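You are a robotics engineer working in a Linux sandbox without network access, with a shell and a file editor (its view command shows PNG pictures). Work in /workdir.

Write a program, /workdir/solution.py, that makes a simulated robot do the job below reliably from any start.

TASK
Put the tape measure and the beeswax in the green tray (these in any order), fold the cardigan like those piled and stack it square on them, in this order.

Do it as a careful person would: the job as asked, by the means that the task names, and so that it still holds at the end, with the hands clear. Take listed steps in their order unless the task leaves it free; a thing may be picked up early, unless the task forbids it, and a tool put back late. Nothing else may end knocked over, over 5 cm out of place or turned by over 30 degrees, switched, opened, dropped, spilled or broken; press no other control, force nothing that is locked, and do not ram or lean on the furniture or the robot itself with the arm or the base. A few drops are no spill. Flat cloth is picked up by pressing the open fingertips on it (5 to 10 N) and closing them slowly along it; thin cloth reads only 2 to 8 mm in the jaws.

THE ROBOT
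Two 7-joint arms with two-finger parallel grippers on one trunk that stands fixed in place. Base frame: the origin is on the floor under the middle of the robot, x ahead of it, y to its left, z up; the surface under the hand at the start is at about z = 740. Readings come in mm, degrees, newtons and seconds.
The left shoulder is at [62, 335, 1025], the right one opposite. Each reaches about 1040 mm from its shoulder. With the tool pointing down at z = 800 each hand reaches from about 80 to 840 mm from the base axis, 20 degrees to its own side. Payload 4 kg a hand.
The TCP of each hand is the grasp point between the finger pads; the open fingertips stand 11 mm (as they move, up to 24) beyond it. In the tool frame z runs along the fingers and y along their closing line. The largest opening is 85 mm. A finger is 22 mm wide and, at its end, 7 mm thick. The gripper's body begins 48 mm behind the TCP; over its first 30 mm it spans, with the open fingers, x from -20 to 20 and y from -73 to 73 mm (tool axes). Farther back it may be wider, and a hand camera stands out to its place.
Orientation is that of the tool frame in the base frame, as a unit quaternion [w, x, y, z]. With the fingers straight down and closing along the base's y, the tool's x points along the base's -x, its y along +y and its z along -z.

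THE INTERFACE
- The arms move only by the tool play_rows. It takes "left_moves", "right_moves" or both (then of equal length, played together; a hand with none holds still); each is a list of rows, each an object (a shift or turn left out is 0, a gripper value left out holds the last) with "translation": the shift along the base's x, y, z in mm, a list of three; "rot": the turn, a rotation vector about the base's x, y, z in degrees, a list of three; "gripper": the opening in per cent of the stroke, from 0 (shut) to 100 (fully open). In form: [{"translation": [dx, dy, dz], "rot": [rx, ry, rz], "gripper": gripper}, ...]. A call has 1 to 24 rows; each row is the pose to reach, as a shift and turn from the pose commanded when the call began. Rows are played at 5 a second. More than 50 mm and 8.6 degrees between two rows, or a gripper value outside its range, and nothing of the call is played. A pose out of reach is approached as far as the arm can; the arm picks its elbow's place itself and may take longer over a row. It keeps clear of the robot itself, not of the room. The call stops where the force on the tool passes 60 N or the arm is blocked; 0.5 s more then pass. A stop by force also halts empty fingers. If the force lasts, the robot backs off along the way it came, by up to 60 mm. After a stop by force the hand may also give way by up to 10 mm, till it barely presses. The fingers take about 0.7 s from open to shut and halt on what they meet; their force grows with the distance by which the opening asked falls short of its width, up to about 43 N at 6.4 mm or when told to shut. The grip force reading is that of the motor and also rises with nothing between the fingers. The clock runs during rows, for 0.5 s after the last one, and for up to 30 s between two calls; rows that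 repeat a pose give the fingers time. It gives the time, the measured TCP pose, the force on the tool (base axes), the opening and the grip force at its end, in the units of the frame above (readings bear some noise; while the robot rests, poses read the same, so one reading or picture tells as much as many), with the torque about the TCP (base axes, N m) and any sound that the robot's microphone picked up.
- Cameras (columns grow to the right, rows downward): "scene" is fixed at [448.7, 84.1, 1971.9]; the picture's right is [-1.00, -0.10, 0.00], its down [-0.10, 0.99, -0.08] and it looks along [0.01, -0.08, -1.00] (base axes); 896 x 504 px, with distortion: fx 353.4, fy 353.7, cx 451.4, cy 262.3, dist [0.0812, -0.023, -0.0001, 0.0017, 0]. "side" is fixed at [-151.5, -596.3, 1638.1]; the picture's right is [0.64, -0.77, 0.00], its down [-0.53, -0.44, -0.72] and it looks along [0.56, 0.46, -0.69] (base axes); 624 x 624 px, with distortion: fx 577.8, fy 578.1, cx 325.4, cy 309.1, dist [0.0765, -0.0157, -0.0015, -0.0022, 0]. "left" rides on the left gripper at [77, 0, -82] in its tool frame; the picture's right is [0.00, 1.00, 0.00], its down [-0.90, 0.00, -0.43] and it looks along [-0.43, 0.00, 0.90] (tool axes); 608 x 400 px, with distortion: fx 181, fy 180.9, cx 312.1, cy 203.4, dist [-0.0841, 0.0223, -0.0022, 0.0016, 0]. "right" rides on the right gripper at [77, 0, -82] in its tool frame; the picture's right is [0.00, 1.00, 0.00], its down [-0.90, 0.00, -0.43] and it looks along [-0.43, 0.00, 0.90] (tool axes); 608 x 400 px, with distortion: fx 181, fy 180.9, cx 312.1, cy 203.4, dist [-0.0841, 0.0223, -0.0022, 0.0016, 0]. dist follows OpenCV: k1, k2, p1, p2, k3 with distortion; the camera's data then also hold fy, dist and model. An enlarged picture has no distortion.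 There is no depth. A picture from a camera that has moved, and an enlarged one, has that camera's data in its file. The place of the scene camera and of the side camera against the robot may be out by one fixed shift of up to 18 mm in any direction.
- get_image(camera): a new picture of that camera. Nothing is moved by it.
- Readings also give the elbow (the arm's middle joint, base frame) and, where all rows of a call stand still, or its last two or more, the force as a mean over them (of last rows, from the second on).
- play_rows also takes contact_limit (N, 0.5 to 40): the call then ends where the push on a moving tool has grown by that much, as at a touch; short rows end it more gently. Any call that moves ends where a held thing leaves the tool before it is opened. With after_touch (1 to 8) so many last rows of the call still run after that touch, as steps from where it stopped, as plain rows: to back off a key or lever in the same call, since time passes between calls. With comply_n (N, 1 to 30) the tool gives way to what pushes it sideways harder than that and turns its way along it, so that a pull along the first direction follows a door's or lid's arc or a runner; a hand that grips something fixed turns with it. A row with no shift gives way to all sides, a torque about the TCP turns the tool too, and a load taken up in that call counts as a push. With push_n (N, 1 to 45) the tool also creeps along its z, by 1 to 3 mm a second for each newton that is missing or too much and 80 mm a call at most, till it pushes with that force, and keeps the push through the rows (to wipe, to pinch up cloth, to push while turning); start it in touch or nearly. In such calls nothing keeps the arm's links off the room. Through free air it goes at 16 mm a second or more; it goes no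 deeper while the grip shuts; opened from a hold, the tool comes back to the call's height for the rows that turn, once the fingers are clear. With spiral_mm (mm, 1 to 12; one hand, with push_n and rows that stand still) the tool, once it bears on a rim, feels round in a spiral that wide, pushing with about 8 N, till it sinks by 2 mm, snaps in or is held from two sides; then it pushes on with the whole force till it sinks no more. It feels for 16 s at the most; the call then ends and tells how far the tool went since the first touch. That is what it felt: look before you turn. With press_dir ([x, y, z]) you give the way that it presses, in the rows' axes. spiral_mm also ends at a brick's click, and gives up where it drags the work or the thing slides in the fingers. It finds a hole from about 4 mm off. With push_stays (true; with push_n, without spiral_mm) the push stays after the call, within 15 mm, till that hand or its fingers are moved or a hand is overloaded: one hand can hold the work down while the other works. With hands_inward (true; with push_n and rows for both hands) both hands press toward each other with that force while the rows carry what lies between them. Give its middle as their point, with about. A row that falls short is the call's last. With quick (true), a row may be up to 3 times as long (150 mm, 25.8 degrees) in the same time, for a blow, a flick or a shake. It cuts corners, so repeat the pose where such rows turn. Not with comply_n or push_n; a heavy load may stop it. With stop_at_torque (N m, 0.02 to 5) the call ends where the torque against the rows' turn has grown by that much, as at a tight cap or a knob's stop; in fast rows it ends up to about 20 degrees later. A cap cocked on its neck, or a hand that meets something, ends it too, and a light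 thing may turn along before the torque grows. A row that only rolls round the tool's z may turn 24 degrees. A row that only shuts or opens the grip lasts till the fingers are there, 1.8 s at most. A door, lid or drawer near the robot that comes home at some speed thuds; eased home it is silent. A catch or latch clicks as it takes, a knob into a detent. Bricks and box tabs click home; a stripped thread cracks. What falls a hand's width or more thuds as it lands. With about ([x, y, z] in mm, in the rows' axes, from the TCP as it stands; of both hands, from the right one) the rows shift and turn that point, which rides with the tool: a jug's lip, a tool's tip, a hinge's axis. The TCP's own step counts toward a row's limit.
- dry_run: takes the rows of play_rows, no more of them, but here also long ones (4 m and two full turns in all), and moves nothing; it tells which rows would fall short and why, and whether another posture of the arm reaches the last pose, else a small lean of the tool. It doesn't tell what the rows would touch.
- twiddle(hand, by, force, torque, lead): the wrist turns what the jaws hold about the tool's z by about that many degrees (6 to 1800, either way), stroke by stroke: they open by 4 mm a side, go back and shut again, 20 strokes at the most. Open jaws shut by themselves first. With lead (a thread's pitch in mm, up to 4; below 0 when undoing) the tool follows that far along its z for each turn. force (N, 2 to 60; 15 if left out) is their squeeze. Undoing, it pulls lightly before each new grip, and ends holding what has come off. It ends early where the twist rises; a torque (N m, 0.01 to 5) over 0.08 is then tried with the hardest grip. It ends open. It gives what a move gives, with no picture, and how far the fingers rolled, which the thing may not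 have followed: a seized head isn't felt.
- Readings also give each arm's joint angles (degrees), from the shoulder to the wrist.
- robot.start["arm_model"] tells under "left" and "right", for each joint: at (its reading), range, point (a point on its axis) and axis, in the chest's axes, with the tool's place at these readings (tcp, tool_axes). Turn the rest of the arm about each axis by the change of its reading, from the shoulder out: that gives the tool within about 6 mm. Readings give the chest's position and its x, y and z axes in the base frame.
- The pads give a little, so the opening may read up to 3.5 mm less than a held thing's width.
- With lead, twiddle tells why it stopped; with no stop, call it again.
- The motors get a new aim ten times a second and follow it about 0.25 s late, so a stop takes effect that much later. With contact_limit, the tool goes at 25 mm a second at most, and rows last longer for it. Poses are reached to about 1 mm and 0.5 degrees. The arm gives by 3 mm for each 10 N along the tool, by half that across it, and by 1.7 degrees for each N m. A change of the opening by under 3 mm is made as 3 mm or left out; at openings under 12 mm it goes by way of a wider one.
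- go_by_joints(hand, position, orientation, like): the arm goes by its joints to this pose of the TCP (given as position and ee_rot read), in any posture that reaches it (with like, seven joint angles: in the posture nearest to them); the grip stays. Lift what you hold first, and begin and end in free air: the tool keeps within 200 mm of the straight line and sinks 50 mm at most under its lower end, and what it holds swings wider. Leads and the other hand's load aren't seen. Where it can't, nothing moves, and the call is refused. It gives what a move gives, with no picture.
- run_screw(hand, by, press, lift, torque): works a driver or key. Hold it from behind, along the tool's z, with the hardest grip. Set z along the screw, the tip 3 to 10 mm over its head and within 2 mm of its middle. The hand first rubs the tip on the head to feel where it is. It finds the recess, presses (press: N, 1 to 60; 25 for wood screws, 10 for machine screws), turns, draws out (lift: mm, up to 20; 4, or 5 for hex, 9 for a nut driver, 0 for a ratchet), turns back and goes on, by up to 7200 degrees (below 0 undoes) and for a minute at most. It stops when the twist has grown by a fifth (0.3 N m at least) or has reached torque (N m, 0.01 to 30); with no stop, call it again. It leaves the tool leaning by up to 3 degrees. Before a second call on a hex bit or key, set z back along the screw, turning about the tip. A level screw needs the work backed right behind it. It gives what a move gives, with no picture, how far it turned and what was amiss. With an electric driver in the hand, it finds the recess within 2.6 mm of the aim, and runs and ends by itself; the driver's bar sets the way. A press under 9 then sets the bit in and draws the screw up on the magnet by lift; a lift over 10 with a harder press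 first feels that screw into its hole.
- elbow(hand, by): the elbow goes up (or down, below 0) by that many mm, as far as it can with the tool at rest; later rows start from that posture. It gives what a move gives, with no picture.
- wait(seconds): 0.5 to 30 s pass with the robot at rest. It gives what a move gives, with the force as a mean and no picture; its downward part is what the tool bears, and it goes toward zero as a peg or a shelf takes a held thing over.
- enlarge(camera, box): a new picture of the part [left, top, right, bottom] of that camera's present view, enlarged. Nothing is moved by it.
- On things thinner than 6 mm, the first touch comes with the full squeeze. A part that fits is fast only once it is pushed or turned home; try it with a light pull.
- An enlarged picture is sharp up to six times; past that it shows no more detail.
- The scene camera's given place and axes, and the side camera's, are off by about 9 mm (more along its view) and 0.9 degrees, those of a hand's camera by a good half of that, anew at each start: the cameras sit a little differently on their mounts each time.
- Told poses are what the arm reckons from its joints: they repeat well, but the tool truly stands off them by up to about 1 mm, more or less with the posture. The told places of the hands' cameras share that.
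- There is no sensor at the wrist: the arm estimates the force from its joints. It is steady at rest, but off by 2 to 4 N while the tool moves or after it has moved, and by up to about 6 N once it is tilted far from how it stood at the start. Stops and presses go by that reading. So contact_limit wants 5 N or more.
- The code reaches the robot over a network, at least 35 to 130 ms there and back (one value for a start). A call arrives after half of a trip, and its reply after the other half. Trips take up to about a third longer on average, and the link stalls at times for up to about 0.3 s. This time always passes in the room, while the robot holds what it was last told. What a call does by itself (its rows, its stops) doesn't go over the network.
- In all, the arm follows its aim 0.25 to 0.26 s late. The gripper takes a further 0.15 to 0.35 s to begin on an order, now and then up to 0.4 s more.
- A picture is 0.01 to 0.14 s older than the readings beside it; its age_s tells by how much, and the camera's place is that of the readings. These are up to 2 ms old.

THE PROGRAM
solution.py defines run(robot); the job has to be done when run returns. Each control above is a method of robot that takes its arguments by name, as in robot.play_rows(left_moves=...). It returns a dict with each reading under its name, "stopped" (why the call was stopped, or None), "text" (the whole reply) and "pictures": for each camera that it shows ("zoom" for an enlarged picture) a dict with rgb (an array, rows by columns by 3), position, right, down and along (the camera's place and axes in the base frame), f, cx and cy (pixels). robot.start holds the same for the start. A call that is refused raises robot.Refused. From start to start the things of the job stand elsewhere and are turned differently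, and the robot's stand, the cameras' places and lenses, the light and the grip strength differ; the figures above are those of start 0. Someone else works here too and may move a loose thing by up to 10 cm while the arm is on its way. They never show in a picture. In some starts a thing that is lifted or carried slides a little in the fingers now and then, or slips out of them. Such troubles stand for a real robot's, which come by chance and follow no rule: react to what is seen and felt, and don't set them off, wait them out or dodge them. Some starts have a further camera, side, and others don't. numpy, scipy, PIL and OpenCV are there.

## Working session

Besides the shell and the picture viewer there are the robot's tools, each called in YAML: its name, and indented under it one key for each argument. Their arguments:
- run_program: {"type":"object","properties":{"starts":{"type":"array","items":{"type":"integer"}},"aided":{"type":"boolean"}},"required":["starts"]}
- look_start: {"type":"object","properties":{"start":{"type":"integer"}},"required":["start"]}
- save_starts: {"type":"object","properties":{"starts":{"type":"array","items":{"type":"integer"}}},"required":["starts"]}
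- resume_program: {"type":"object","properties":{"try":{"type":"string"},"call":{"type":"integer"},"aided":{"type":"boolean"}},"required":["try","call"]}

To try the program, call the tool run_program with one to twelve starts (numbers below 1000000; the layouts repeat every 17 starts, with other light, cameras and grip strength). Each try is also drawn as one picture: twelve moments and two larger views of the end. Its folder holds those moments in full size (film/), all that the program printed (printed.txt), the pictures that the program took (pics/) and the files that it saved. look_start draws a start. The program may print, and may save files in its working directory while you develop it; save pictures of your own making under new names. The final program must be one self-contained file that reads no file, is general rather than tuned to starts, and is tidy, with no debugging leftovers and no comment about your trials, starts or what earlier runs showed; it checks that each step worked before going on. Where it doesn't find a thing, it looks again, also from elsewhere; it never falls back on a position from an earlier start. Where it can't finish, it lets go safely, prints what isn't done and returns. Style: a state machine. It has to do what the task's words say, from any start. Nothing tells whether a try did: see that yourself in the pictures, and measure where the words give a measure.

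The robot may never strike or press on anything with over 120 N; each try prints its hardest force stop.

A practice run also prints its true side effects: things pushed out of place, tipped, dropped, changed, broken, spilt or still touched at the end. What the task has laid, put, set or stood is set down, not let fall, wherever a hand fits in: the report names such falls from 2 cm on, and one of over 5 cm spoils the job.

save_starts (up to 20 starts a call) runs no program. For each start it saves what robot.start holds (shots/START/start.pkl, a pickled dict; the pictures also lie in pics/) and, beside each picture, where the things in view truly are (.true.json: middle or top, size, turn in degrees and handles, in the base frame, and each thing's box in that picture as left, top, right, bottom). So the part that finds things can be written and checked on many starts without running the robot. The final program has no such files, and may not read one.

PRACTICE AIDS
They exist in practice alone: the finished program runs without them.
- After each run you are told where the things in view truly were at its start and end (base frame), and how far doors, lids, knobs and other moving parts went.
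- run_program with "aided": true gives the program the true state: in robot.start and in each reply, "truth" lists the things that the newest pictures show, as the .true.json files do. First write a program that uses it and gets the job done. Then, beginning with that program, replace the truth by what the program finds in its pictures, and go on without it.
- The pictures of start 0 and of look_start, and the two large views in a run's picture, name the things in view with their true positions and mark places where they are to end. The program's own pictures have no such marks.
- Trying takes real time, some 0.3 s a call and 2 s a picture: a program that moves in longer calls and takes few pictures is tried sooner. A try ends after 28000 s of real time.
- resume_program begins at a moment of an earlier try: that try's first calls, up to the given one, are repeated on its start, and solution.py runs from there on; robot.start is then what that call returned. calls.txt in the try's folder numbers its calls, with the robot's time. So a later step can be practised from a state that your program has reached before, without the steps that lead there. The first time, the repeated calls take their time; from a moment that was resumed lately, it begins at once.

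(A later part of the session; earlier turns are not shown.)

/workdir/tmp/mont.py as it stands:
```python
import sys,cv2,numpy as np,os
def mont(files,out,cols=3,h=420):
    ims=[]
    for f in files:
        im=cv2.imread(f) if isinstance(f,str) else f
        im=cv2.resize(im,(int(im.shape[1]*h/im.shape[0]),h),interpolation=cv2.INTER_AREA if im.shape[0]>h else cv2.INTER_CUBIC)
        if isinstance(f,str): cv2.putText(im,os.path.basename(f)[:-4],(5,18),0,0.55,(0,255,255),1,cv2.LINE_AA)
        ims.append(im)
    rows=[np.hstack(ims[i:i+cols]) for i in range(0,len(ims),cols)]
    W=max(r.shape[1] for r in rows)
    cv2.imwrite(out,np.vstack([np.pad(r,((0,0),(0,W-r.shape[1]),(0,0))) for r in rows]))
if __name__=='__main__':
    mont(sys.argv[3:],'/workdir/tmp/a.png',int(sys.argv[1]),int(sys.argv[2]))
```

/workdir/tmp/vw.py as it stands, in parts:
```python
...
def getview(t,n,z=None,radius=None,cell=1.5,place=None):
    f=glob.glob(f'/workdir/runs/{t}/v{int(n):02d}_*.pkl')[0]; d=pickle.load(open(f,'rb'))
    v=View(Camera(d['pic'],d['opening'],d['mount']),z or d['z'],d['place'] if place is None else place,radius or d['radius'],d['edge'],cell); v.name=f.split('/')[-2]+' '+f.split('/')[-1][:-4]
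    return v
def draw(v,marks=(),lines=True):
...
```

run_program:
  starts: [8,23,19,18,22,20,33,24,10,4,28,29]
  aided: true

```text
start 8: the program ran to its end; ended at 267 s after 174 calls; force stops 0; side effects: none; picture: runs/032_start8/film.png
truly, at the start (base frame, mm): tape measure middle [439.0, -356.0, 751.0], turned 49.0 degrees; green tray top [715.0, -420.0, 745.0], turned 7.0 degrees; beeswax middle [425.0, -278.0, 750.0], turned 72.0 degrees; grey cardigan middle [574.0, -40.0, 742.0], its own corners (two of the hem, then the upper outer ends) [[440.0, 302.0, 746.0], [507.0, -401.0, 746.0], [730.0, -191.0, 741.0], [699.0, 136.0, 741.0]], the middle of its top edge [756.0, -23.0, 742.0], 100% lying open; green tray middle [715.0, -420.0, 752.0], turned 7.0 degrees
truly, at the end (base frame, mm): tape measure middle [709.0, -384.0, 756.0], turned 55.0 degrees; green tray top [715.0, -420.0, 745.0], turned 7.0 degrees; beeswax middle [720.0, -456.0, 755.0], turned 79.0 degrees; grey cardigan middle [723.0, 287.0, 810.0], its own corners (two of the hem, then the upper outer ends) [[748.0, 297.0, 805.0], [751.0, 276.0, 813.0], [784.0, 276.0, 800.0], [753.0, 291.0, 796.0]], the middle of its top edge [798.0, 280.0, 797.0], 19% lying open; folded cardigan middle [740.0, 284.0, 778.0], turned -89.0 degrees; green tray middle [715.0, -420.0, 752.0], turned 7.0 degrees; folded cardigan middle [746.0, 292.0, 753.0], turned -91.0 degrees; orange shorts middle [673.0, -584.0, 776.0], its own corners (two of the hem, then the upper outer ends) [[617.0, -556.0, 741.0], [661.0, -651.0, 741.0], [714.0, -619.0, 744.0], [714.0, -569.0, 741.0]], the middle of its top edge [754.0, -574.0, 747.0], 21% lying open

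start 23: the program ran to its end; ended at 258 s after 169 calls; force stops 0; side effects: none; picture: runs/032_start23/film.png
truly, at the start (base frame, mm): tape measure middle [460.0, -409.0, 751.0], turned 83.0 degrees; green tray top [765.0, -447.0, 745.0], turned -1.0 degrees; beeswax middle [479.0, -309.0, 750.0], turned 96.0 degrees; grey cardigan middle [624.0, -90.0, 742.0], its own corners (two of the hem, then the upper outer ends) [[493.0, 253.0, 746.0], [554.0, -451.0, 746.0], [779.0, -242.0, 741.0], [751.0, 86.0, 741.0]], the middle of its top edge [807.0, -74.0, 742.0], 100% lying open; folded cardigan middle [790.0, 234.0, 778.0], turned -89.0 degrees; folded cardigan middle [796.0, 242.0, 753.0], turned -91.0 degrees; green tray middle [765.0, -447.0, 752.0], turned -1.0 degrees
truly, at the end (base frame, mm): tape measure middle [765.0, -413.0, 756.0], turned 81.0 degrees; green tray top [765.0, -447.0, 745.0], turned -1.0 degrees; beeswax middle [764.0, -482.0, 755.0], turned 95.0 degrees; grey cardigan middle [791.0, 232.0, 808.0], its own corners (two of the hem, then the upper outer ends) [[843.0, 236.0, 806.0], [816.0, 215.0, 801.0], [863.0, 199.0, 801.0], [853.0, 252.0, 799.0]], the middle of its top edge [877.0, 234.0, 798.0], 19% lying open; folded cardigan middle [790.0, 234.0, 778.0], turned -89.0 degrees; green tray middle [765.0, -447.0, 752.0], turned -1.0 degrees; folded cardigan middle [796.0, 242.0, 753.0], turned -91.0 degrees

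start 19: the program ran to its end; ended at 330 s after 215 calls; force stops 0; side effects: none; picture: runs/032_start19/film.png
truly, at the start (base frame, mm): tape measure middle [485.0, -254.0, 751.0], turned -30.0 degrees; green tray top [758.0, -299.0, 745.0], turned 2.0 degrees; beeswax middle [473.0, -162.0, 750.0], turned 96.0 degrees; grey cardigan middle [624.0, 60.0, 742.0], its own corners (two of the hem, then the upper outer ends) [[500.0, 405.0, 746.0], [547.0, -300.0, 746.0], [776.0, -95.0, 741.0], [754.0, 233.0, 741.0]], the middle of its top edge [807.0, 72.0, 742.0], 100% lying open; folded cardigan middle [790.0, 383.0, 778.0], turned -89.0 degrees; folded cardigan middle [796.0, 391.0, 753.0], turned -91.0 degrees
truly, at the end (base frame, mm): tape measure middle [755.0, -262.0, 756.0], turned -27.0 degrees; green tray top [758.0, -299.0, 745.0], turned 2.0 degrees; beeswax middle [760.0, -335.0, 755.0], turned 99.0 degrees; grey cardigan middle [786.0, 383.0, 808.0], its own corners (two of the hem, then the upper outer ends) [[798.0, 398.0, 822.0], [803.0, 364.0, 817.0], [843.0, 375.0, 810.0], [822.0, 405.0, 800.0]], the middle of its top edge [858.0, 389.0, 796.0], 20% lying open; orange shorts middle [725.0, -495.0, 782.0], its own corners (two of the hem, then the upper outer ends) [[677.0, -467.0, 741.0], [711.0, -551.0, 741.0], [763.0, -519.0, 744.0], [762.0, -470.0, 741.0]], the middle of its top edge [799.0, -475.0, 742.0], 19% lying open; green tray middle [758.0, -299.0, 752.0], turned 2.0 degrees; folded cardigan middle [793.0, 386.0, 778.0], turned -90.0 degrees; folded cardigan middle [799.0, 393.0, 753.0], turned -92.0 degrees
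stack: the right hand fell short of [868. 284. 924.]
stack: there is no cloth where it should be
stack: there is no cloth where it should be
stack: there is no cloth where it should be
stack: there is no cloth where it should be
Not done: the cardigan is not stacked square on the pile.

start 18: the program ran to its end; ended at 246 s after 167 calls; force stops 0; side effects: none; picture: runs/032_start18/film.png
truly, at the start (base frame, mm): tape measure middle [382.0, -326.0, 751.0], turned 42.0 degrees; green tray top [655.0, -370.0, 745.0], turned 2.0 degrees; beeswax middle [390.0, -212.0, 750.0], turned 82.0 degrees; grey cardigan middle [524.0, 10.0, 742.0], its own corners (two of the hem, then the upper outer ends) [[392.0, 352.0, 746.0], [455.0, -351.0, 746.0], [680.0, -141.0, 741.0], [650.0, 186.0, 741.0]], the middle of its top edge [706.0, 26.0, 742.0], 100% lying open; folded cardigan middle [690.0, 334.0, 778.0], turned -89.0 degrees
truly, at the end (base frame, mm): tape measure middle [652.0, -333.0, 756.0], turned 44.0 degrees; green tray top [655.0, -370.0, 745.0], turned 2.0 degrees; beeswax middle [657.0, -406.0, 755.0], turned 84.0 degrees; grey cardigan middle [684.0, 336.0, 808.0], its own corners (two of the hem, then the upper outer ends) [[735.0, 352.0, 809.0], [722.0, 330.0, 813.0], [747.0, 322.0, 801.0], [737.0, 356.0, 798.0]], the middle of its top edge [757.0, 332.0, 797.0], 21% lying open; folded cardigan middle [690.0, 334.0, 778.0], turned -89.0 degrees; green tray middle [655.0, -370.0, 752.0], turned 2.0 degrees; folded cardigan middle [696.0, 342.0, 753.0], turned -91.0 degrees; orange shorts middle [621.0, -527.0, 773.0], its own corners (two of the hem, then the upper outer ends) [[564.0, -497.0, 741.0], [611.0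, -601.0, 741.0], [664.0, -569.0, 744.0], [664.0, -519.0, 741.0]], the middle of its top edge [706.0, -523.0, 750.0], 22% lying open

start 22: the program ran to its end; ended at 244 s after 168 calls; force stops 0; side effects: none; picture: runs/032_start22/film.png
truly, at the start (base frame, mm): tape measure middle [419.0, -336.0, 751.0], turned 21.0 degrees; green tray top [728.0, -329.0, 745.0], turned 1.0 degrees; beeswax middle [409.0, -220.0, 750.0], turned 109.0 degrees; grey cardigan middle [574.0, 10.0, 742.0], its own corners (two of the hem, then the upper outer ends) [[439.0, 351.0, 746.0], [508.0, -352.0, 746.0], [731.0, -140.0, 741.0], [699.0, 187.0, 741.0]], the middle of its top edge [756.0, 27.0, 742.0], 100% lying open; folded cardigan middle [740.0, 329.0, 778.0], turned -86.0 degrees; folded cardigan middle [743.0, 338.0, 753.0], turned -88.0 degrees
truly, at the end (base frame, mm): tape measure middle [726.0, -290.0, 756.0], turned 22.0 degrees; green tray top [728.0, -329.0, 745.0], turned 1.0 degrees; beeswax middle [731.0, -363.0, 755.0], turned 111.0 degrees; grey cardigan middle [732.0, 328.0, 808.0], its own corners (two of the hem, then the upper outer ends) [[749.0, 342.0, 815.0], [772.0, 331.0, 813.0], [793.0, 328.0, 802.0], [781.0, 353.0, 798.0]], the middle of its top edge [794.0, 335.0, 799.0], 20% lying open; folded cardigan middle [740.0, 329.0, 778.0], turned -86.0 degrees; green tray middle [728.0, -329.0, 752.0], turned 1.0 degrees; folded cardigan middle [743.0, 338.0, 753.0], turned -88.0 degrees; orange shorts middle [675.0, -544.0, 782.0], its own corners (two of the hem, then the upper outer ends) [[627.0, -517.0, 741.0], [662.0, -601.0, 741.0], [713.0, -569.0, 744.0], [712.0, -519.0, 741.0]], the middle of its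 top edge [749.0, -525.0, 742.0], 19% lying open

start 20: the program ran to its end; ended at 285 s after 183 calls; force stops 0; side effects: none; picture: runs/032_start20/film.png
truly, at the start (base frame, mm): tape measure middle [438.0, -428.0, 751.0], turned -63.0 degrees; green tray top [734.0, -451.0, 745.0], turned -16.0 degrees; beeswax middle [446.0, -312.0, 750.0], turned 94.0 degrees; grey cardigan middle [574.0, -90.0, 742.0], its own corners (two of the hem, then the upper outer ends) [[463.0, 260.0, 746.0], [483.0, -446.0, 746.0], [720.0, -250.0, 741.0], [711.0, 78.0, 741.0]], the middle of its top edge [757.0, -85.0, 742.0], 100% lying open; folded cardigan middle [740.0, 234.0, 778.0], turned -89.0 degrees; folded cardigan middle [746.0, 242.0, 753.0], turned -91.0 degrees
truly, at the end (base frame, mm): tape measure middle [741.0, -415.0, 756.0], turned -109.0 degrees; green tray top [734.0, -451.0, 745.0], turned -16.0 degrees; beeswax middle [724.0, -485.0, 755.0], turned 78.0 degrees; grey cardigan middle [728.0, 234.0, 809.0], its own corners (two of the hem, then the upper outer ends) [[760.0, 251.0, 812.0], [753.0, 244.0, 820.0], [792.0, 223.0, 802.0], [782.0, 239.0, 801.0]], the middle of its top edge [796.0, 227.0, 799.0], 18% lying open; folded cardigan middle [740.0, 234.0, 778.0], turned -89.0 degrees; folded cardigan middle [746.0, 242.0, 753.0], turned -91.0 degrees; green tray middle [734.0, -451.0, 752.0], turned -16.0 degrees

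start 33: the program ran to its end; ended at 345 s after 206 calls; force stops 0; side effects: none; picture: runs/032_start33/film.png
truly, at the start (base frame, mm): tape measure middle [406.0, -394.0, 751.0], turned -60.0 degrees; green tray top [738.0, -408.0, 745.0], turned -1.0 degrees; beeswax middle [444.0, -271.0, 750.0], turned 108.0 degrees; grey cardigan middle [588.0, -39.0, 743.0], its own corners (two of the hem, then the upper outer ends) [[711.0, -375.0, 750.0], [653.0, 320.0, 745.0], [431.0, 110.0, 741.0], [464.0, -217.0, 741.0]], the middle of its top edge [406.0, -58.0, 742.0], 100% lying open; green tray middle [738.0, -408.0, 752.0], turned -1.0 degrees; folded cardigan middle [740.0, 283.0, 778.0], turned -89.0 degrees; orange shorts middle [675.0, -595.0, 782.0], its own corners (two of the hem, then the upper outer ends) [[627.0, -567.0, 741.0], [661.0, -651.0, 741.0], [713.0, -619.0, 744.0], [712.0, -570.0, 741.0]], the middle of its top edge [749.0, -575.0, 742.0], 19% lying open; folded cardigan middle [746.0, 291.0, 753.0], turned -91.0 degrees
truly, at the end (base frame, mm): tape measure middle [739.0, -371.0, 756.0], turned -62.0 degrees; green tray top [738.0, -408.0, 745.0], turned -1.0 degrees; beeswax middle [737.0, -443.0, 755.0], turned 107.0 degrees; grey cardigan middle [725.0, 290.0, 809.0], its own corners (two of the hem, then the upper outer ends) [[736.0, 324.0, 806.0], [752.0, 283.0, 815.0], [788.0, 286.0, 806.0], [759.0, 318.0, 808.0]], the middle of its top edge [783.0, 291.0, 798.0], 20% lying open; folded cardigan middle [740.0, 283.0, 778.0], turned -89.0 degrees; folded cardigan middle [746.0, 291.0, 753.0], turned -91.0 degrees; green tray middle [738.0, -408.0, 752.0], turned -1.0 degrees; orange shorts middle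 [675.0, -595.0, 782.0], its own corners (two of the hem, then the upper outer ends) [[627.0, -567.0, 741.0], [661.0, -651.0, 741.0], [713.0, -619.0, 744.0], [712.0, -570.0, 741.0]], the middle of its top edge [749.0, -575.0, 742.0], 19% lying open

start 24: the program ran to its end; ended at 278 s after 185 calls; force stops 0; side effects: none; picture: runs/032_start24/film.png
truly, at the start (base frame, mm): tape measure middle [331.0, -291.0, 751.0], turned -13.0 degrees; green tray top [672.0, -317.0, 745.0], turned -4.0 degrees; beeswax middle [395.0, -208.0, 750.0], turned 93.0 degrees; grey cardigan middle [524.0, 11.0, 742.0], its own corners (two of the hem, then the upper outer ends) [[451.0, 371.0, 746.0], [395.0, -333.0, 746.0], [652.0, -164.0, 741.0], [678.0, 163.0, 741.0]], the middle of its top edge [707.0, -4.0, 742.0], 100% lying open; folded cardigan middle [690.0, 333.0, 779.0], turned -89.0 degrees; green tray middle [672.0, -317.0, 752.0], turned -4.0 degrees; folded cardigan middle [696.0, 341.0, 753.0], turned -91.0 degrees
truly, at the end (base frame, mm): tape measure middle [673.0, -279.0, 756.0], turned -17.0 degrees; green tray top [672.0, -317.0, 745.0], turned -4.0 degrees; beeswax middle [670.0, -354.0, 755.0], turned 89.0 degrees; grey cardigan middle [680.0, 334.0, 809.0], its own corners (two of the hem, then the upper outer ends) [[681.0, 353.0, 824.0], [733.0, 334.0, 811.0], [745.0, 338.0, 805.0], [727.0, 334.0, 815.0]], the middle of its top edge [750.0, 344.0, 801.0], 18% lying open; folded cardigan middle [690.0, 333.0, 778.0], turned -88.0 degrees; green tray middle [672.0, -317.0, 752.0], turned -4.0 degrees; folded cardigan middle [696.0, 341.0, 753.0], turned -91.0 degrees; orange shorts middle [625.0, -545.0, 782.0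], its own corners (two of the hem, then the upper outer ends) [[577.0, -517.0, 741.0], [611.0, -601.0, 741.0], [663.0, -569.0, 744.0], [662.0, -520.0, 741.0]], the middle of its top edge [699.0, -525.0, 742.0], 19% lying open

start 10: the program ran to its end; ended at 278 s after 175 calls; force stops 0; side effects: none; picture: runs/032_start10/film.png
truly, at the start (base frame, mm): tape measure middle [316.0, -454.0, 751.0], turned -130.0 degrees; green tray top [632.0, -516.0, 745.0], turned 9.0 degrees; beeswax middle [313.0, -378.0, 750.0], turned 88.0 degrees; grey cardigan middle [474.0, -140.0, 742.0], its own corners (two of the hem, then the upper outer ends) [[389.0, 217.0, 746.0], [357.0, -488.0, 746.0], [608.0, -310.0, 741.0], [623.0, 18.0, 741.0]], the middle of its top edge [657.0, -148.0, 742.0], 100% lying open; folded cardigan middle [640.0, 184.0, 778.0], turned -89.0 degrees; folded cardigan middle [646.0, 192.0, 753.0], turned -91.0 degrees; green tray middle [632.0, -516.0, 752.0], turned 9.0 degrees
truly, at the end (base frame, mm): tape measure middle [624.0, -480.0, 756.0], turned -140.0 degrees; green tray top [632.0, -516.0, 745.0], turned 9.0 degrees; beeswax middle [636.0, -552.0, 755.0], turned 97.0 degrees; grey cardigan middle [630.0, 183.0, 807.0], its own corners (two of the hem, then the upper outer ends) [[621.0, 213.0, 815.0], [659.0, 171.0, 807.0], [699.0, 157.0, 805.0], [690.0, 216.0, 804.0]], the middle of its top edge [704.0, 178.0, 806.0], 21% lying open; folded cardigan middle [640.0, 184.0, 778.0], turned -89.0 degrees; folded cardigan middle [646.0, 192.0, 753.0], turned -91.0 degrees; green tray middle [632.0, -516.0, 752.0], turned 9.0 degrees; orange shorts middle [577.0, -678.0, 773.0], its own corners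 (two of the hem, then the upper outer ends) [[524.0, -643.0, 741.0], [561.0, -751.0, 741.0], [616.0, -719.0, 744.0], [618.0, -668.0, 741.0]], the middle of its top edge [660.0, -677.0, 748.0], 22% lying open

start 4: the program ran to its end; ended at 257 s after 165 calls; force stops 0; side effects: none; picture: runs/032_start4/film.png
truly, at the start (base frame, mm): tape measure middle [373.0, -330.0, 751.0], turned 28.0 degrees; green tray top [674.0, -358.0, 745.0], turned 12.0 degrees; beeswax middle [370.0, -221.0, 750.0], turned 85.0 degrees; grey cardigan middle [524.0, 10.0, 742.0], its own corners (two of the hem, then the upper outer ends) [[428.0, 365.0, 746.0], [418.0, -342.0, 746.0], [663.0, -156.0, 741.0], [668.0, 172.0, 741.0]], the middle of its top edge [707.0, 8.0, 742.0], 100% lying open; folded cardigan middle [690.0, 333.0, 778.0], turned -89.0 degrees; folded cardigan middle [696.0, 341.0, 753.0], turned -91.0 degrees; green tray middle [674.0, -358.0, 752.0], turned 12.0 degrees
truly, at the end (base frame, mm): tape measure middle [663.0, -323.0, 756.0], turned 10.0 degrees; green tray top [674.0, -358.0, 745.0], turned 12.0 degrees; beeswax middle [682.0, -394.0, 755.0], turned 97.0 degrees; grey cardigan middle [681.0, 338.0, 809.0], its own corners (two of the hem, then the upper outer ends) [[719.0, 345.0, 809.0], [707.0, 322.0, 815.0], [747.0, 319.0, 805.0], [722.0, 351.0, 797.0]], the middle of its top edge [755.0, 346.0, 808.0], 19% lying open; folded cardigan middle [690.0, 333.0, 778.0], turned -89.0 degrees; green tray middle [674.0, -358.0, 752.0], turned 12.0 degrees; folded cardigan middle [696.0, 341.0, 753.0], turned -91.0 degrees; orange shorts middle [625.0, -528.0, 773.0], its own corners (two of the hem, then the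 upper outer ends) [[570.0, -498.0, 741.0], [611.0, -602.0, 741.0], [665.0, -569.0, 744.0], [666.0, -518.0, 741.0]], the middle of its top edge [708.0, -525.0, 749.0], 22% lying open

start 28: the program ran to its end; ended at 261 s after 172 calls; force stops 0; side effects: none; picture: runs/032_start28/film.png
truly, at the start (base frame, mm): tape measure middle [409.0, -470.0, 751.0], turned 73.0 degrees; green tray top [739.0, -513.0, 745.0], turned 10.0 degrees; beeswax middle [453.0, -372.0, 750.0], turned 89.0 degrees; grey cardigan middle [574.0, -140.0, 742.0], its own corners (two of the hem, then the upper outer ends) [[479.0, 215.0, 746.0], [467.0, -491.0, 746.0], [713.0, -306.0, 741.0], [718.0, 22.0, 741.0]], the middle of its top edge [757.0, -143.0, 742.0], 100% lying open; folded cardigan middle [740.0, 183.0, 778.0], turned -89.0 degrees; folded cardigan middle [746.0, 191.0, 753.0], turned -91.0 degrees
truly, at the end (base frame, mm): tape measure middle [731.0, -480.0, 756.0], turned 81.0 degrees; green tray top [739.0, -513.0, 745.0], turned 10.0 degrees; beeswax middle [745.0, -547.0, 755.0], turned 94.0 degrees; grey cardigan middle [727.0, 180.0, 808.0], its own corners (two of the hem, then the upper outer ends) [[747.0, 189.0, 813.0], [761.0, 153.0, 806.0], [789.0, 157.0, 797.0], [778.0, 190.0, 796.0]], the middle of its top edge [805.0, 169.0, 798.0], 21% lying open; folded cardigan middle [740.0, 183.0, 778.0], turned -89.0 degrees; folded cardigan middle [746.0, 191.0, 753.0], turned -91.0 degrees; green tray middle [739.0, -513.0, 752.0], turned 10.0 degrees

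start 29: the program ran to its end; ended at 279 s after 179 calls; force stops 0; side effects: none; picture: runs/032_start29/film.png
truly, at the start (base frame, mm): tape measure middle [386.0, -411.0, 751.0], turned 7.0 degrees; green tray top [725.0, -448.0, 745.0], turned 2.0 degrees; beeswax middle [432.0, -306.0, 750.0], turned 85.0 degrees; grey cardigan middle [574.0, -90.0, 742.0], its own corners (two of the hem, then the upper outer ends) [[458.0, 258.0, 746.0], [489.0, -447.0, 746.0], [723.0, -248.0, 741.0], [708.0, 80.0, 741.0]], the middle of its top edge [757.0, -82.0, 742.0], 100% lying open; folded cardigan middle [743.0, 240.0, 778.0], turned -87.0 degrees; folded cardigan middle [747.0, 248.0, 753.0], turned -90.0 degrees
truly, at the end (base frame, mm): tape measure middle [723.0, -411.0, 756.0], turned 9.0 degrees; green tray top [725.0, -448.0, 745.0], turned 2.0 degrees; beeswax middle [727.0, -484.0, 755.0], turned 87.0 degrees; grey cardigan middle [733.0, 241.0, 809.0], its own corners (two of the hem, then the upper outer ends) [[749.0, 265.0, 817.0], [753.0, 224.0, 806.0], [795.0, 223.0, 799.0], [784.0, 247.0, 806.0]], the middle of its top edge [800.0, 230.0, 802.0], 19% lying open; folded cardigan middle [743.0, 240.0, 778.0], turned -87.0 degrees; folded cardigan middle [747.0, 248.0, 753.0], turned -90.0 degrees; green tray middle [725.0, -448.0, 752.0], turned 2.0 degrees
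```

```bash
cd /workdir; python3 tmp/chk.py 032; cat > tmp/far.py <<'E'
"""far.py RUN : strip, packet on table, on the pile, far edge"""
exec(open('/workdir/tmp/vw.py').read().split("if __name__")[0])
ims=[]; H=225
for d in sorted(x for a in sys.argv[1:] for x in glob.glob(f'/workdir/runs/{a}*')):
    t=d.split('/')[-1]
    def one(pat,k,r,z=None,place=None):
        fs=sorted(f for f in glob.glob(f'{d}/v*.pkl') if f.split('/')[-1][4:-4]==pat)
        if not fs: return np.zeros((H,H,3),np.uint8)
        v=getview(t+'/',fs[max(-len(fs),min(k,len(fs)-1))].split('/')[-1][1:3],z,r,2*r/H,place); v.name=t[4:]; return draw(v,lines=False)
    ims+=[one('fold_in_half',0,200),one('stack',3,120),one('check_stack',0,120,808),one('far',0,120,808)]
mont(ims,'/workdir/tmp/a.png',8,H)
E
python3 tmp/far.py 032
```

```text
start10 | L 81 81 79 81 79 76 73 R 76 79 80 83 86 88 89 len 2 372 |  
      size 166x190 miss -4 -7 buttons [[-34, 5], [32, -1]] | true u [-84, -72, 76, 85] v [-89, -81, 74, 90] neck [64, -7] top 834
start18 | L 84 82 82 82 81 79 76 R 76 78 80 82 86 88 89 len 3 376 |  
      size 180x171 miss 12 -3 buttons [[-37, 6], [34, 0]] | true u [-83, -71, 80, 95] v [-81, -80, 77, 82] neck [67, -3] top 832
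start19 | L 78 76 76 78 78 78 76 R 79 79 80 80 88 89 91 len -8 357 | ['stack: the right hand fell short of [868. 284. 924.]', 'stack: there is no cloth where it should be', 'stack: there is no cloth where it should be', 'stack: there is no cloth where it should be', 'stack: there is no cloth where it should be', 'Not done: the cardigan is not stacked square on the pile.'] 
start20 | L 78 75 73 73 72 67 67 R 76 75 76 79 80 79 76 len -2 368 |  
      size 170x159 miss -4 -3 buttons [[-43, 5], [29, 1]] | true u [-84, -76, 63, 75] v [-81, -79, 70, 80] neck [56, -8] top 835
start22 | L 76 79 82 85 87 85 87 R 81 81 79 82 83 82 80 len 0 370 |  
      size 171x178 miss 8 -1 buttons [[-36, 2], [33, 2]] | true u [-78, -70, 81, 82] v [-88, -86, 80, 86] neck [54, 2] top 837
start23 | L 88 85 82 79 76 72 69 R 73 76 79 85 86 89 91 len -2 372 |  
      size 237x178 miss 72 -16 buttons [[-24, 0], [45, -3]] | true u [-68, -65, 84, 85] v [-92, -84, 76, 80] neck [87, -2] top 835
start24 | L 85 85 85 87 85 82 76 R 58 61 65 71 74 73 67 len 2 372 |  
      size 174x159 miss 2 2 buttons [[-38, 9], [33, 8]] | true u [-83, -77, 79, 82] v [-70, -69, 72, 81] neck [60, 9] top 837
start28 | L 84 87 85 85 88 88 88 R 69 72 74 76 77 77 79 len 2 375 |  
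      size 165x185 miss -5 6 buttons [[-33, -3], [35, -13]] | true u [-77, -76, 73, 78] v [-88, -84, 88, 93] neck [65, -15] top 836
start29 | L 75 78 81 82 84 85 84 R 79 82 83 82 80 77 74 len -3 370 |  
      size 166x172 miss 4 8 buttons [[-35, 4], [34, -6]] | true u [-78, -78, 74, 79] v [-80, -75, 78, 86] neck [56, -13] top 839
start33 | L 96 93 91 88 85 84 82 R 61 67 74 82 82 79 71 len -2 368 |  
      size 171x182 miss 3 8 buttons [[-36, 4], [32, 5]] | true u [-78, -78, 75, 80] v [-87, -71, 81, 88] neck [43, 7] top 837
start4 | L 75 78 79 81 79 79 78 R 84 87 86 85 82 80 77 len -2 372 |  
      size 180x176 miss 6 2 buttons [[-45, 8], [27, 10]] | true u [-81, -71, 77, 85] v [-82, -67, 72, 80] neck [65, 12] top 838
start8 | L 69 73 76 82 84 85 87 R 81 78 76 77 77 76 73 len -6 370 |  
      size 171x168 miss -2 6 buttons [[-47, -3], [23, -9]] | true u [-80, -76, 78, 80] v [-78, -77, 83, 85] neck [58, -5] top 841
```

View /workdir/tmp/a.png

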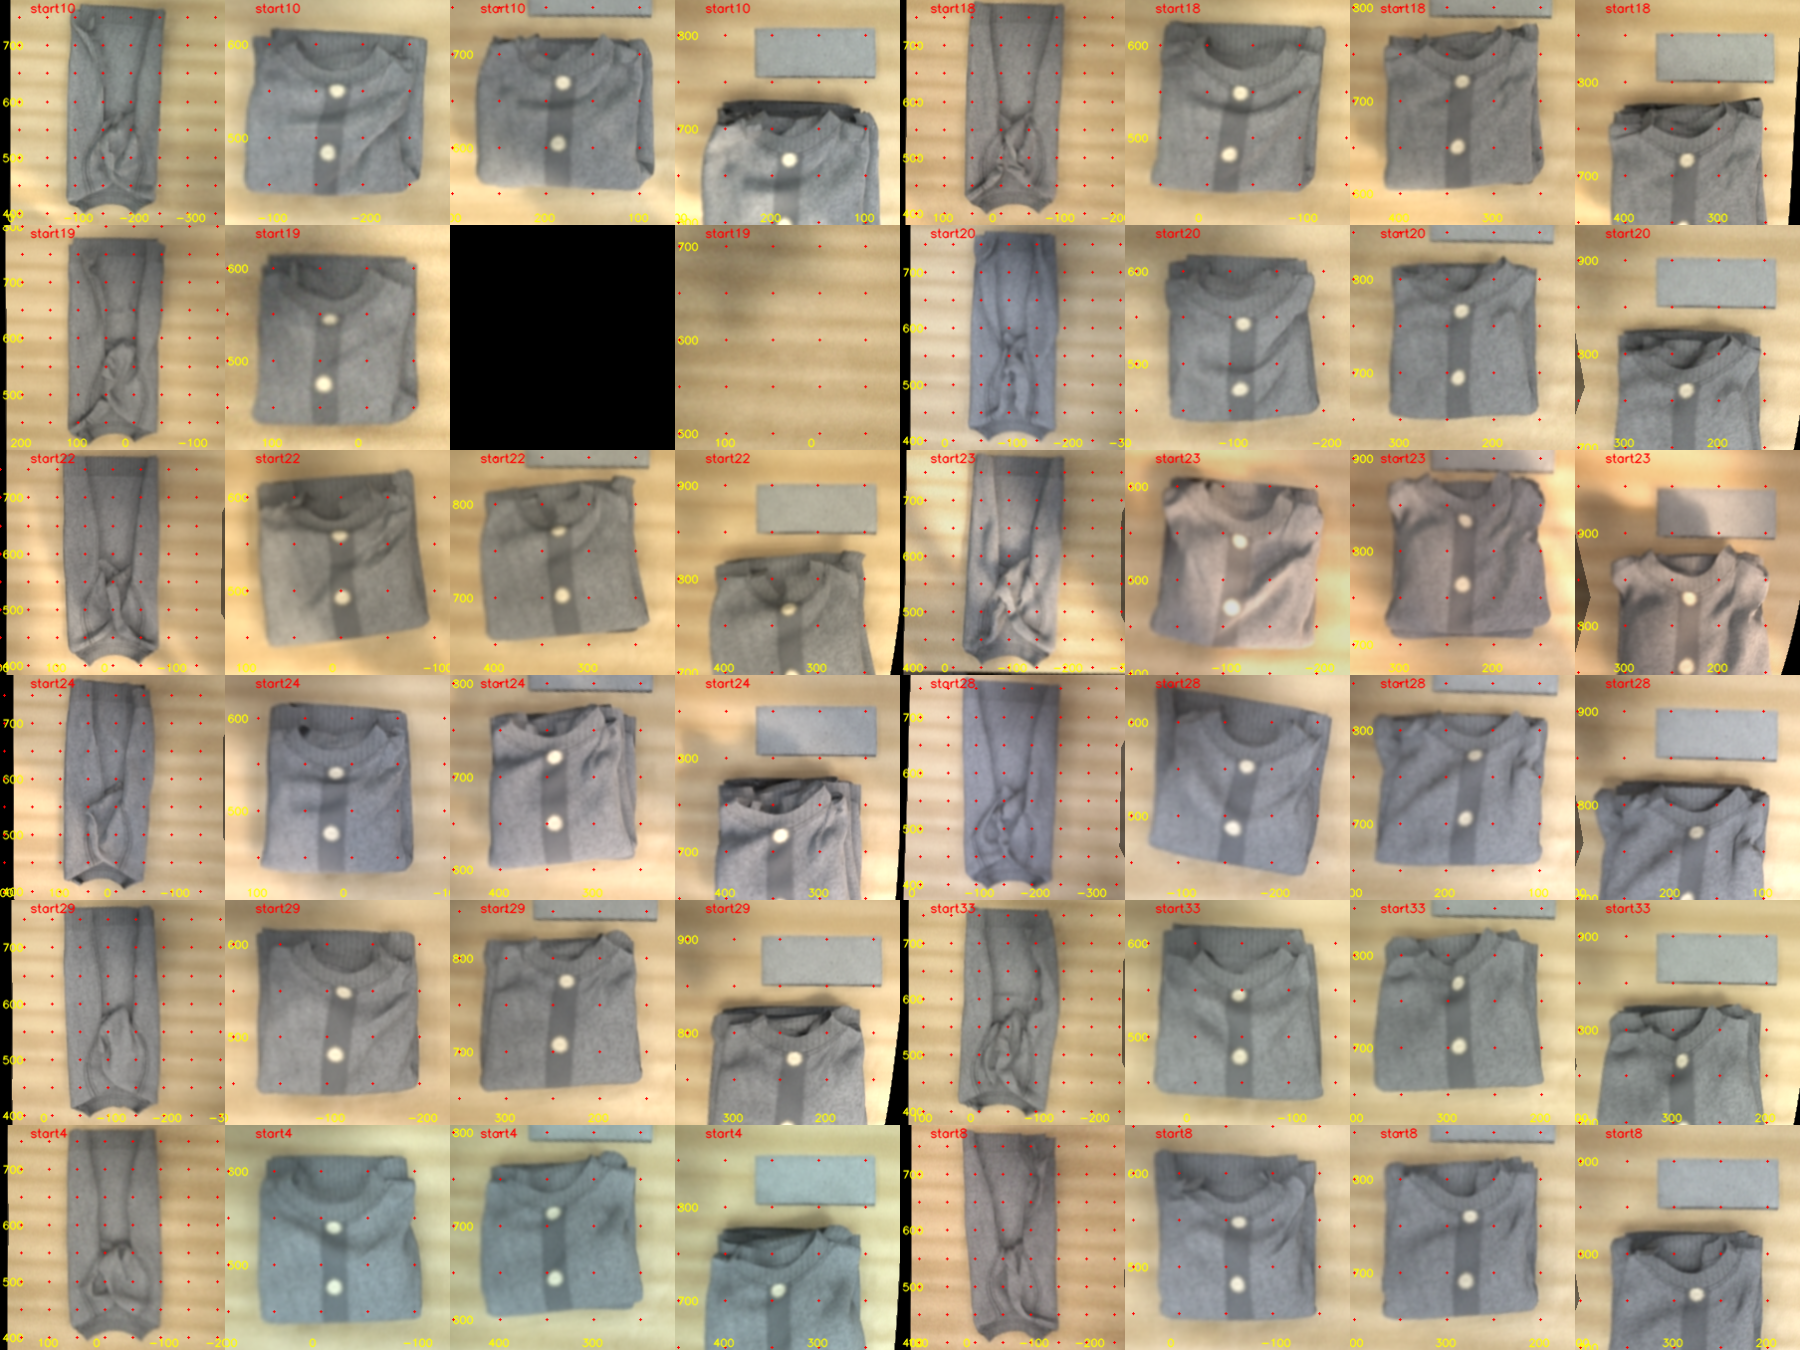

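```bash
cd /workdir; awk '/STATE stack/{f=1} f' runs/032_start19/log.txt | cut -c1-520 | sed -n '10,26p'; awk '/STATE fold_in_half/{f=1} f' runs/032_start23/log.txt | cut -c1-220 | sed -n '1,16p'; python3 tmp/vw.py 032_start23:fold_in_half,  2>/dev/null; python3 tmp/vw.py 032_start23:fold_in_half 032_start23:stack 032_start23:laid 032_start23:far h=300 c=6 lines=1 r=150
```

```text
    play t=233.3 n=11  | l [594.  88. 752.] miss 2 F[-1. -0.  1.] w58.4 gf0 | r [590. -31. 752.] miss 1 F[ 6.  1. -1.] w58.4 gf0
    play t=235.8 n=10 ('push_n', 7.948567853309159)  | l [568.  81. 751.] miss 6 F[ 0. -1. 10.] w8.0 gf20 | r [565. -23. 750.] miss 6 F[2. 1. 7.] w7.6 gf18
    play t=237.2 n=4  | l [526.  85. 806.] miss 6 F[ 0. -1. -0.] w6.8 gf17 | r [523. -28. 805.] miss 7 F[ 4.  2. -2.] w7.2 gf15
  view v46_stack left [566.7  28.8   0. ] 744.0
  view v47_stack right [566.7  28.8   0. ] 744.0
    play t=239.4 n=7  | l [478.  84. 960.] miss 0 F[-1. -3.  0.] w6.8 gf17 | r [475. -26. 960.] miss 0 F[ 3.  2. -5.] w7.2 gf16
    play t=243.4 n=13  | l [704. 431. 951.] miss 1 F[-0. -1.  1.] w6.8 gf17 | r [702. 321. 953.] miss 1 F[ 2.  0. -0.] w6.8 gf15
    play t=246.6 n=13  | l [840. 432. 807.] miss 8 F[-5. -1.  7.] w6.8 gf17 | r [838. 322. 813.] miss 14 F[-1. -4. 11.] w6.4 gf14
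      TEXT ['left_joint angles: [-19.2, 71.2, -11.6, 29.9, -11.9, 66.6, 102.1]', 'left_elbow: [433.9, 466.1, 1161.9]', 'right_joint angles: [33.8, 89.8, -24.6, 31.9, 3.1, -17.9, 56.9]', 'right_elbow: [413.2, -101.0, 1028.9]', "left joints allow a turn about the tool's z of: [80.0, -290.0]", "right joints allow a turn about the tool's z of: [360.0, -320.0]"]
  view v48_laid left [837.7 378.1 799.3] 808
  view v49_laid right [837.7 378.1 799.3] 808
    play t=248.5 n=6  | l [863. 435. 804.] miss 3 F[-2. -1.  5.] w59.6 gf1 | r [867. 319. 824.] miss 12 F[-0. -3. 15.] w57.2 gf0
      TEXT ['left_joint angles: [-16.8, 80.4, -10.5, 8.7, -11.4, 78.1, 99.4]', 'left_elbow: [454.9, 454.9, 1096.1]', 'right_joint angles: [33.9, 94.1, -28.9, 19.2, 13.0, -9.8, 50.9]', 'right_elbow: [412.0, -101.3, 997.9]', "left joints allow a turn about the tool's z of: [70.0, -270.0]", "right joints allow a turn about the tool's z of: [360.0, -320.0]"]
    play t=250.1 n=3  | l [863. 470. 899.] miss 5 F[-2. -0.  2.] w58.0 gf0 | r [860. 287. 893.] miss 32 F[ 0.  1. -1.] w58.4 gf0
      TEXT ['left_joint angles: [-21.6, 64.7, -12.4, 30.0, -12.1, 65.0, 101.7]', 'left_elbow: [410.9, 474.7, 1206.0]', 'right_joint angles: [29.4, 79.6, -23.8, 40.5, 3.7, -15.0, 55.4]', 'right_elbow: [423.0, -132.0, 1104.1]', "left joints allow a turn about the tool's z of: [80.0, -290.0]", "right joints allow a turn about the tool's z of: [360.0, -310.0]"]
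PRINT stack: the right hand fell short of [868. 284. 924.]
    play t=251.6 n=1  | l [863. 470. 900.] miss 0 F[-2.  0.  2.] w80.0 gf0 | r [862. 286. 899.] miss 6 F[2. 0. 1.] w80.4 gf0
STATE fold_in_half call 121 t 184.2 real 969
    play t=185.5 n=2  | r [ 589. -161. 1000.] miss 1 F[0. 1. 0.] w24.9 gf0 | l [450. 295. 960.] miss 0 F[-1.  0.  1.] w25.2 gf0
  view v39_fold_in_half right [ 589.3 -105.3  740. ] 744.0
  EDGES L 88 85 82 79 76 72 69 R 73 76 79 85 86 89 91 len -2 372
    play t=189.1 n=10  | l [441. -34. 752.] miss 1 F[-0. -3. -0.] w42.3 gf0 | r [ 440. -163.  752.] miss 0 F[1. 1. 2.] w42.0 gf0
    play t=191.7 n=10 ('push_n', 8.606674128151502)  | l [459. -41. 750.] miss 5 F[-3.  1. 10.] w6.7 gf4 | r [ 456. -157.  748.] miss 5 F[-2.  0.  9.] w7.2 gf4
    play t=192.5 n=1  | l [442. -38. 755.] miss 5 F[ 2. -0. -0.] w6.1 gf2 | r [ 434. -156.  757.] miss 3 F[1. 0. 0.] w6.4 gf4
    play t=196.3 n=15  | l [484. -38. 886.] miss 1 F[-1.  0. -2.] w3.2 gf21 | r [ 479. -164.  888.] miss 1 F[0. 2. 1.] w6.1 gf3
  view v40_fold_in_half left [ 610.2 -107.4  740. ] 744.0
  view v41_fold_in_half right [ 610.2 -107.4  740. ] 744.0
    play t=199.1 n=8  | l [574. -57. 758.] miss 0 F[-0.  0. -0.] w3.2 gf21 | r [ 561. -182.  759.] miss 1 F[-1.  3.  3.] w6.4 gf3
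    play t=200.5 n=1  | l [574. -57. 759.] miss 1 F[-1.  0. -1.] w21.2 gf0 | r [ 561. -182.  758.] miss 1 F[-0.  1.  3.] w21.2 gf0
    play t=201.8 n=3  | l [607. -25. 835.] miss 1 F[-0. -1. -2.] w21.2 gf0 | r [ 587. -221.  836.] miss 1 F[-1.  1.  2.] w21.2 gf0
STATE stack call 132 t 201.8 real 1216
    play t=205.0 n=9  | l [776. 291. 979.] miss 2 F[ 1.  1. -1.] w21.2 gf0
  view v42_stack left [776.2 234.9 790. ] 790.0
```

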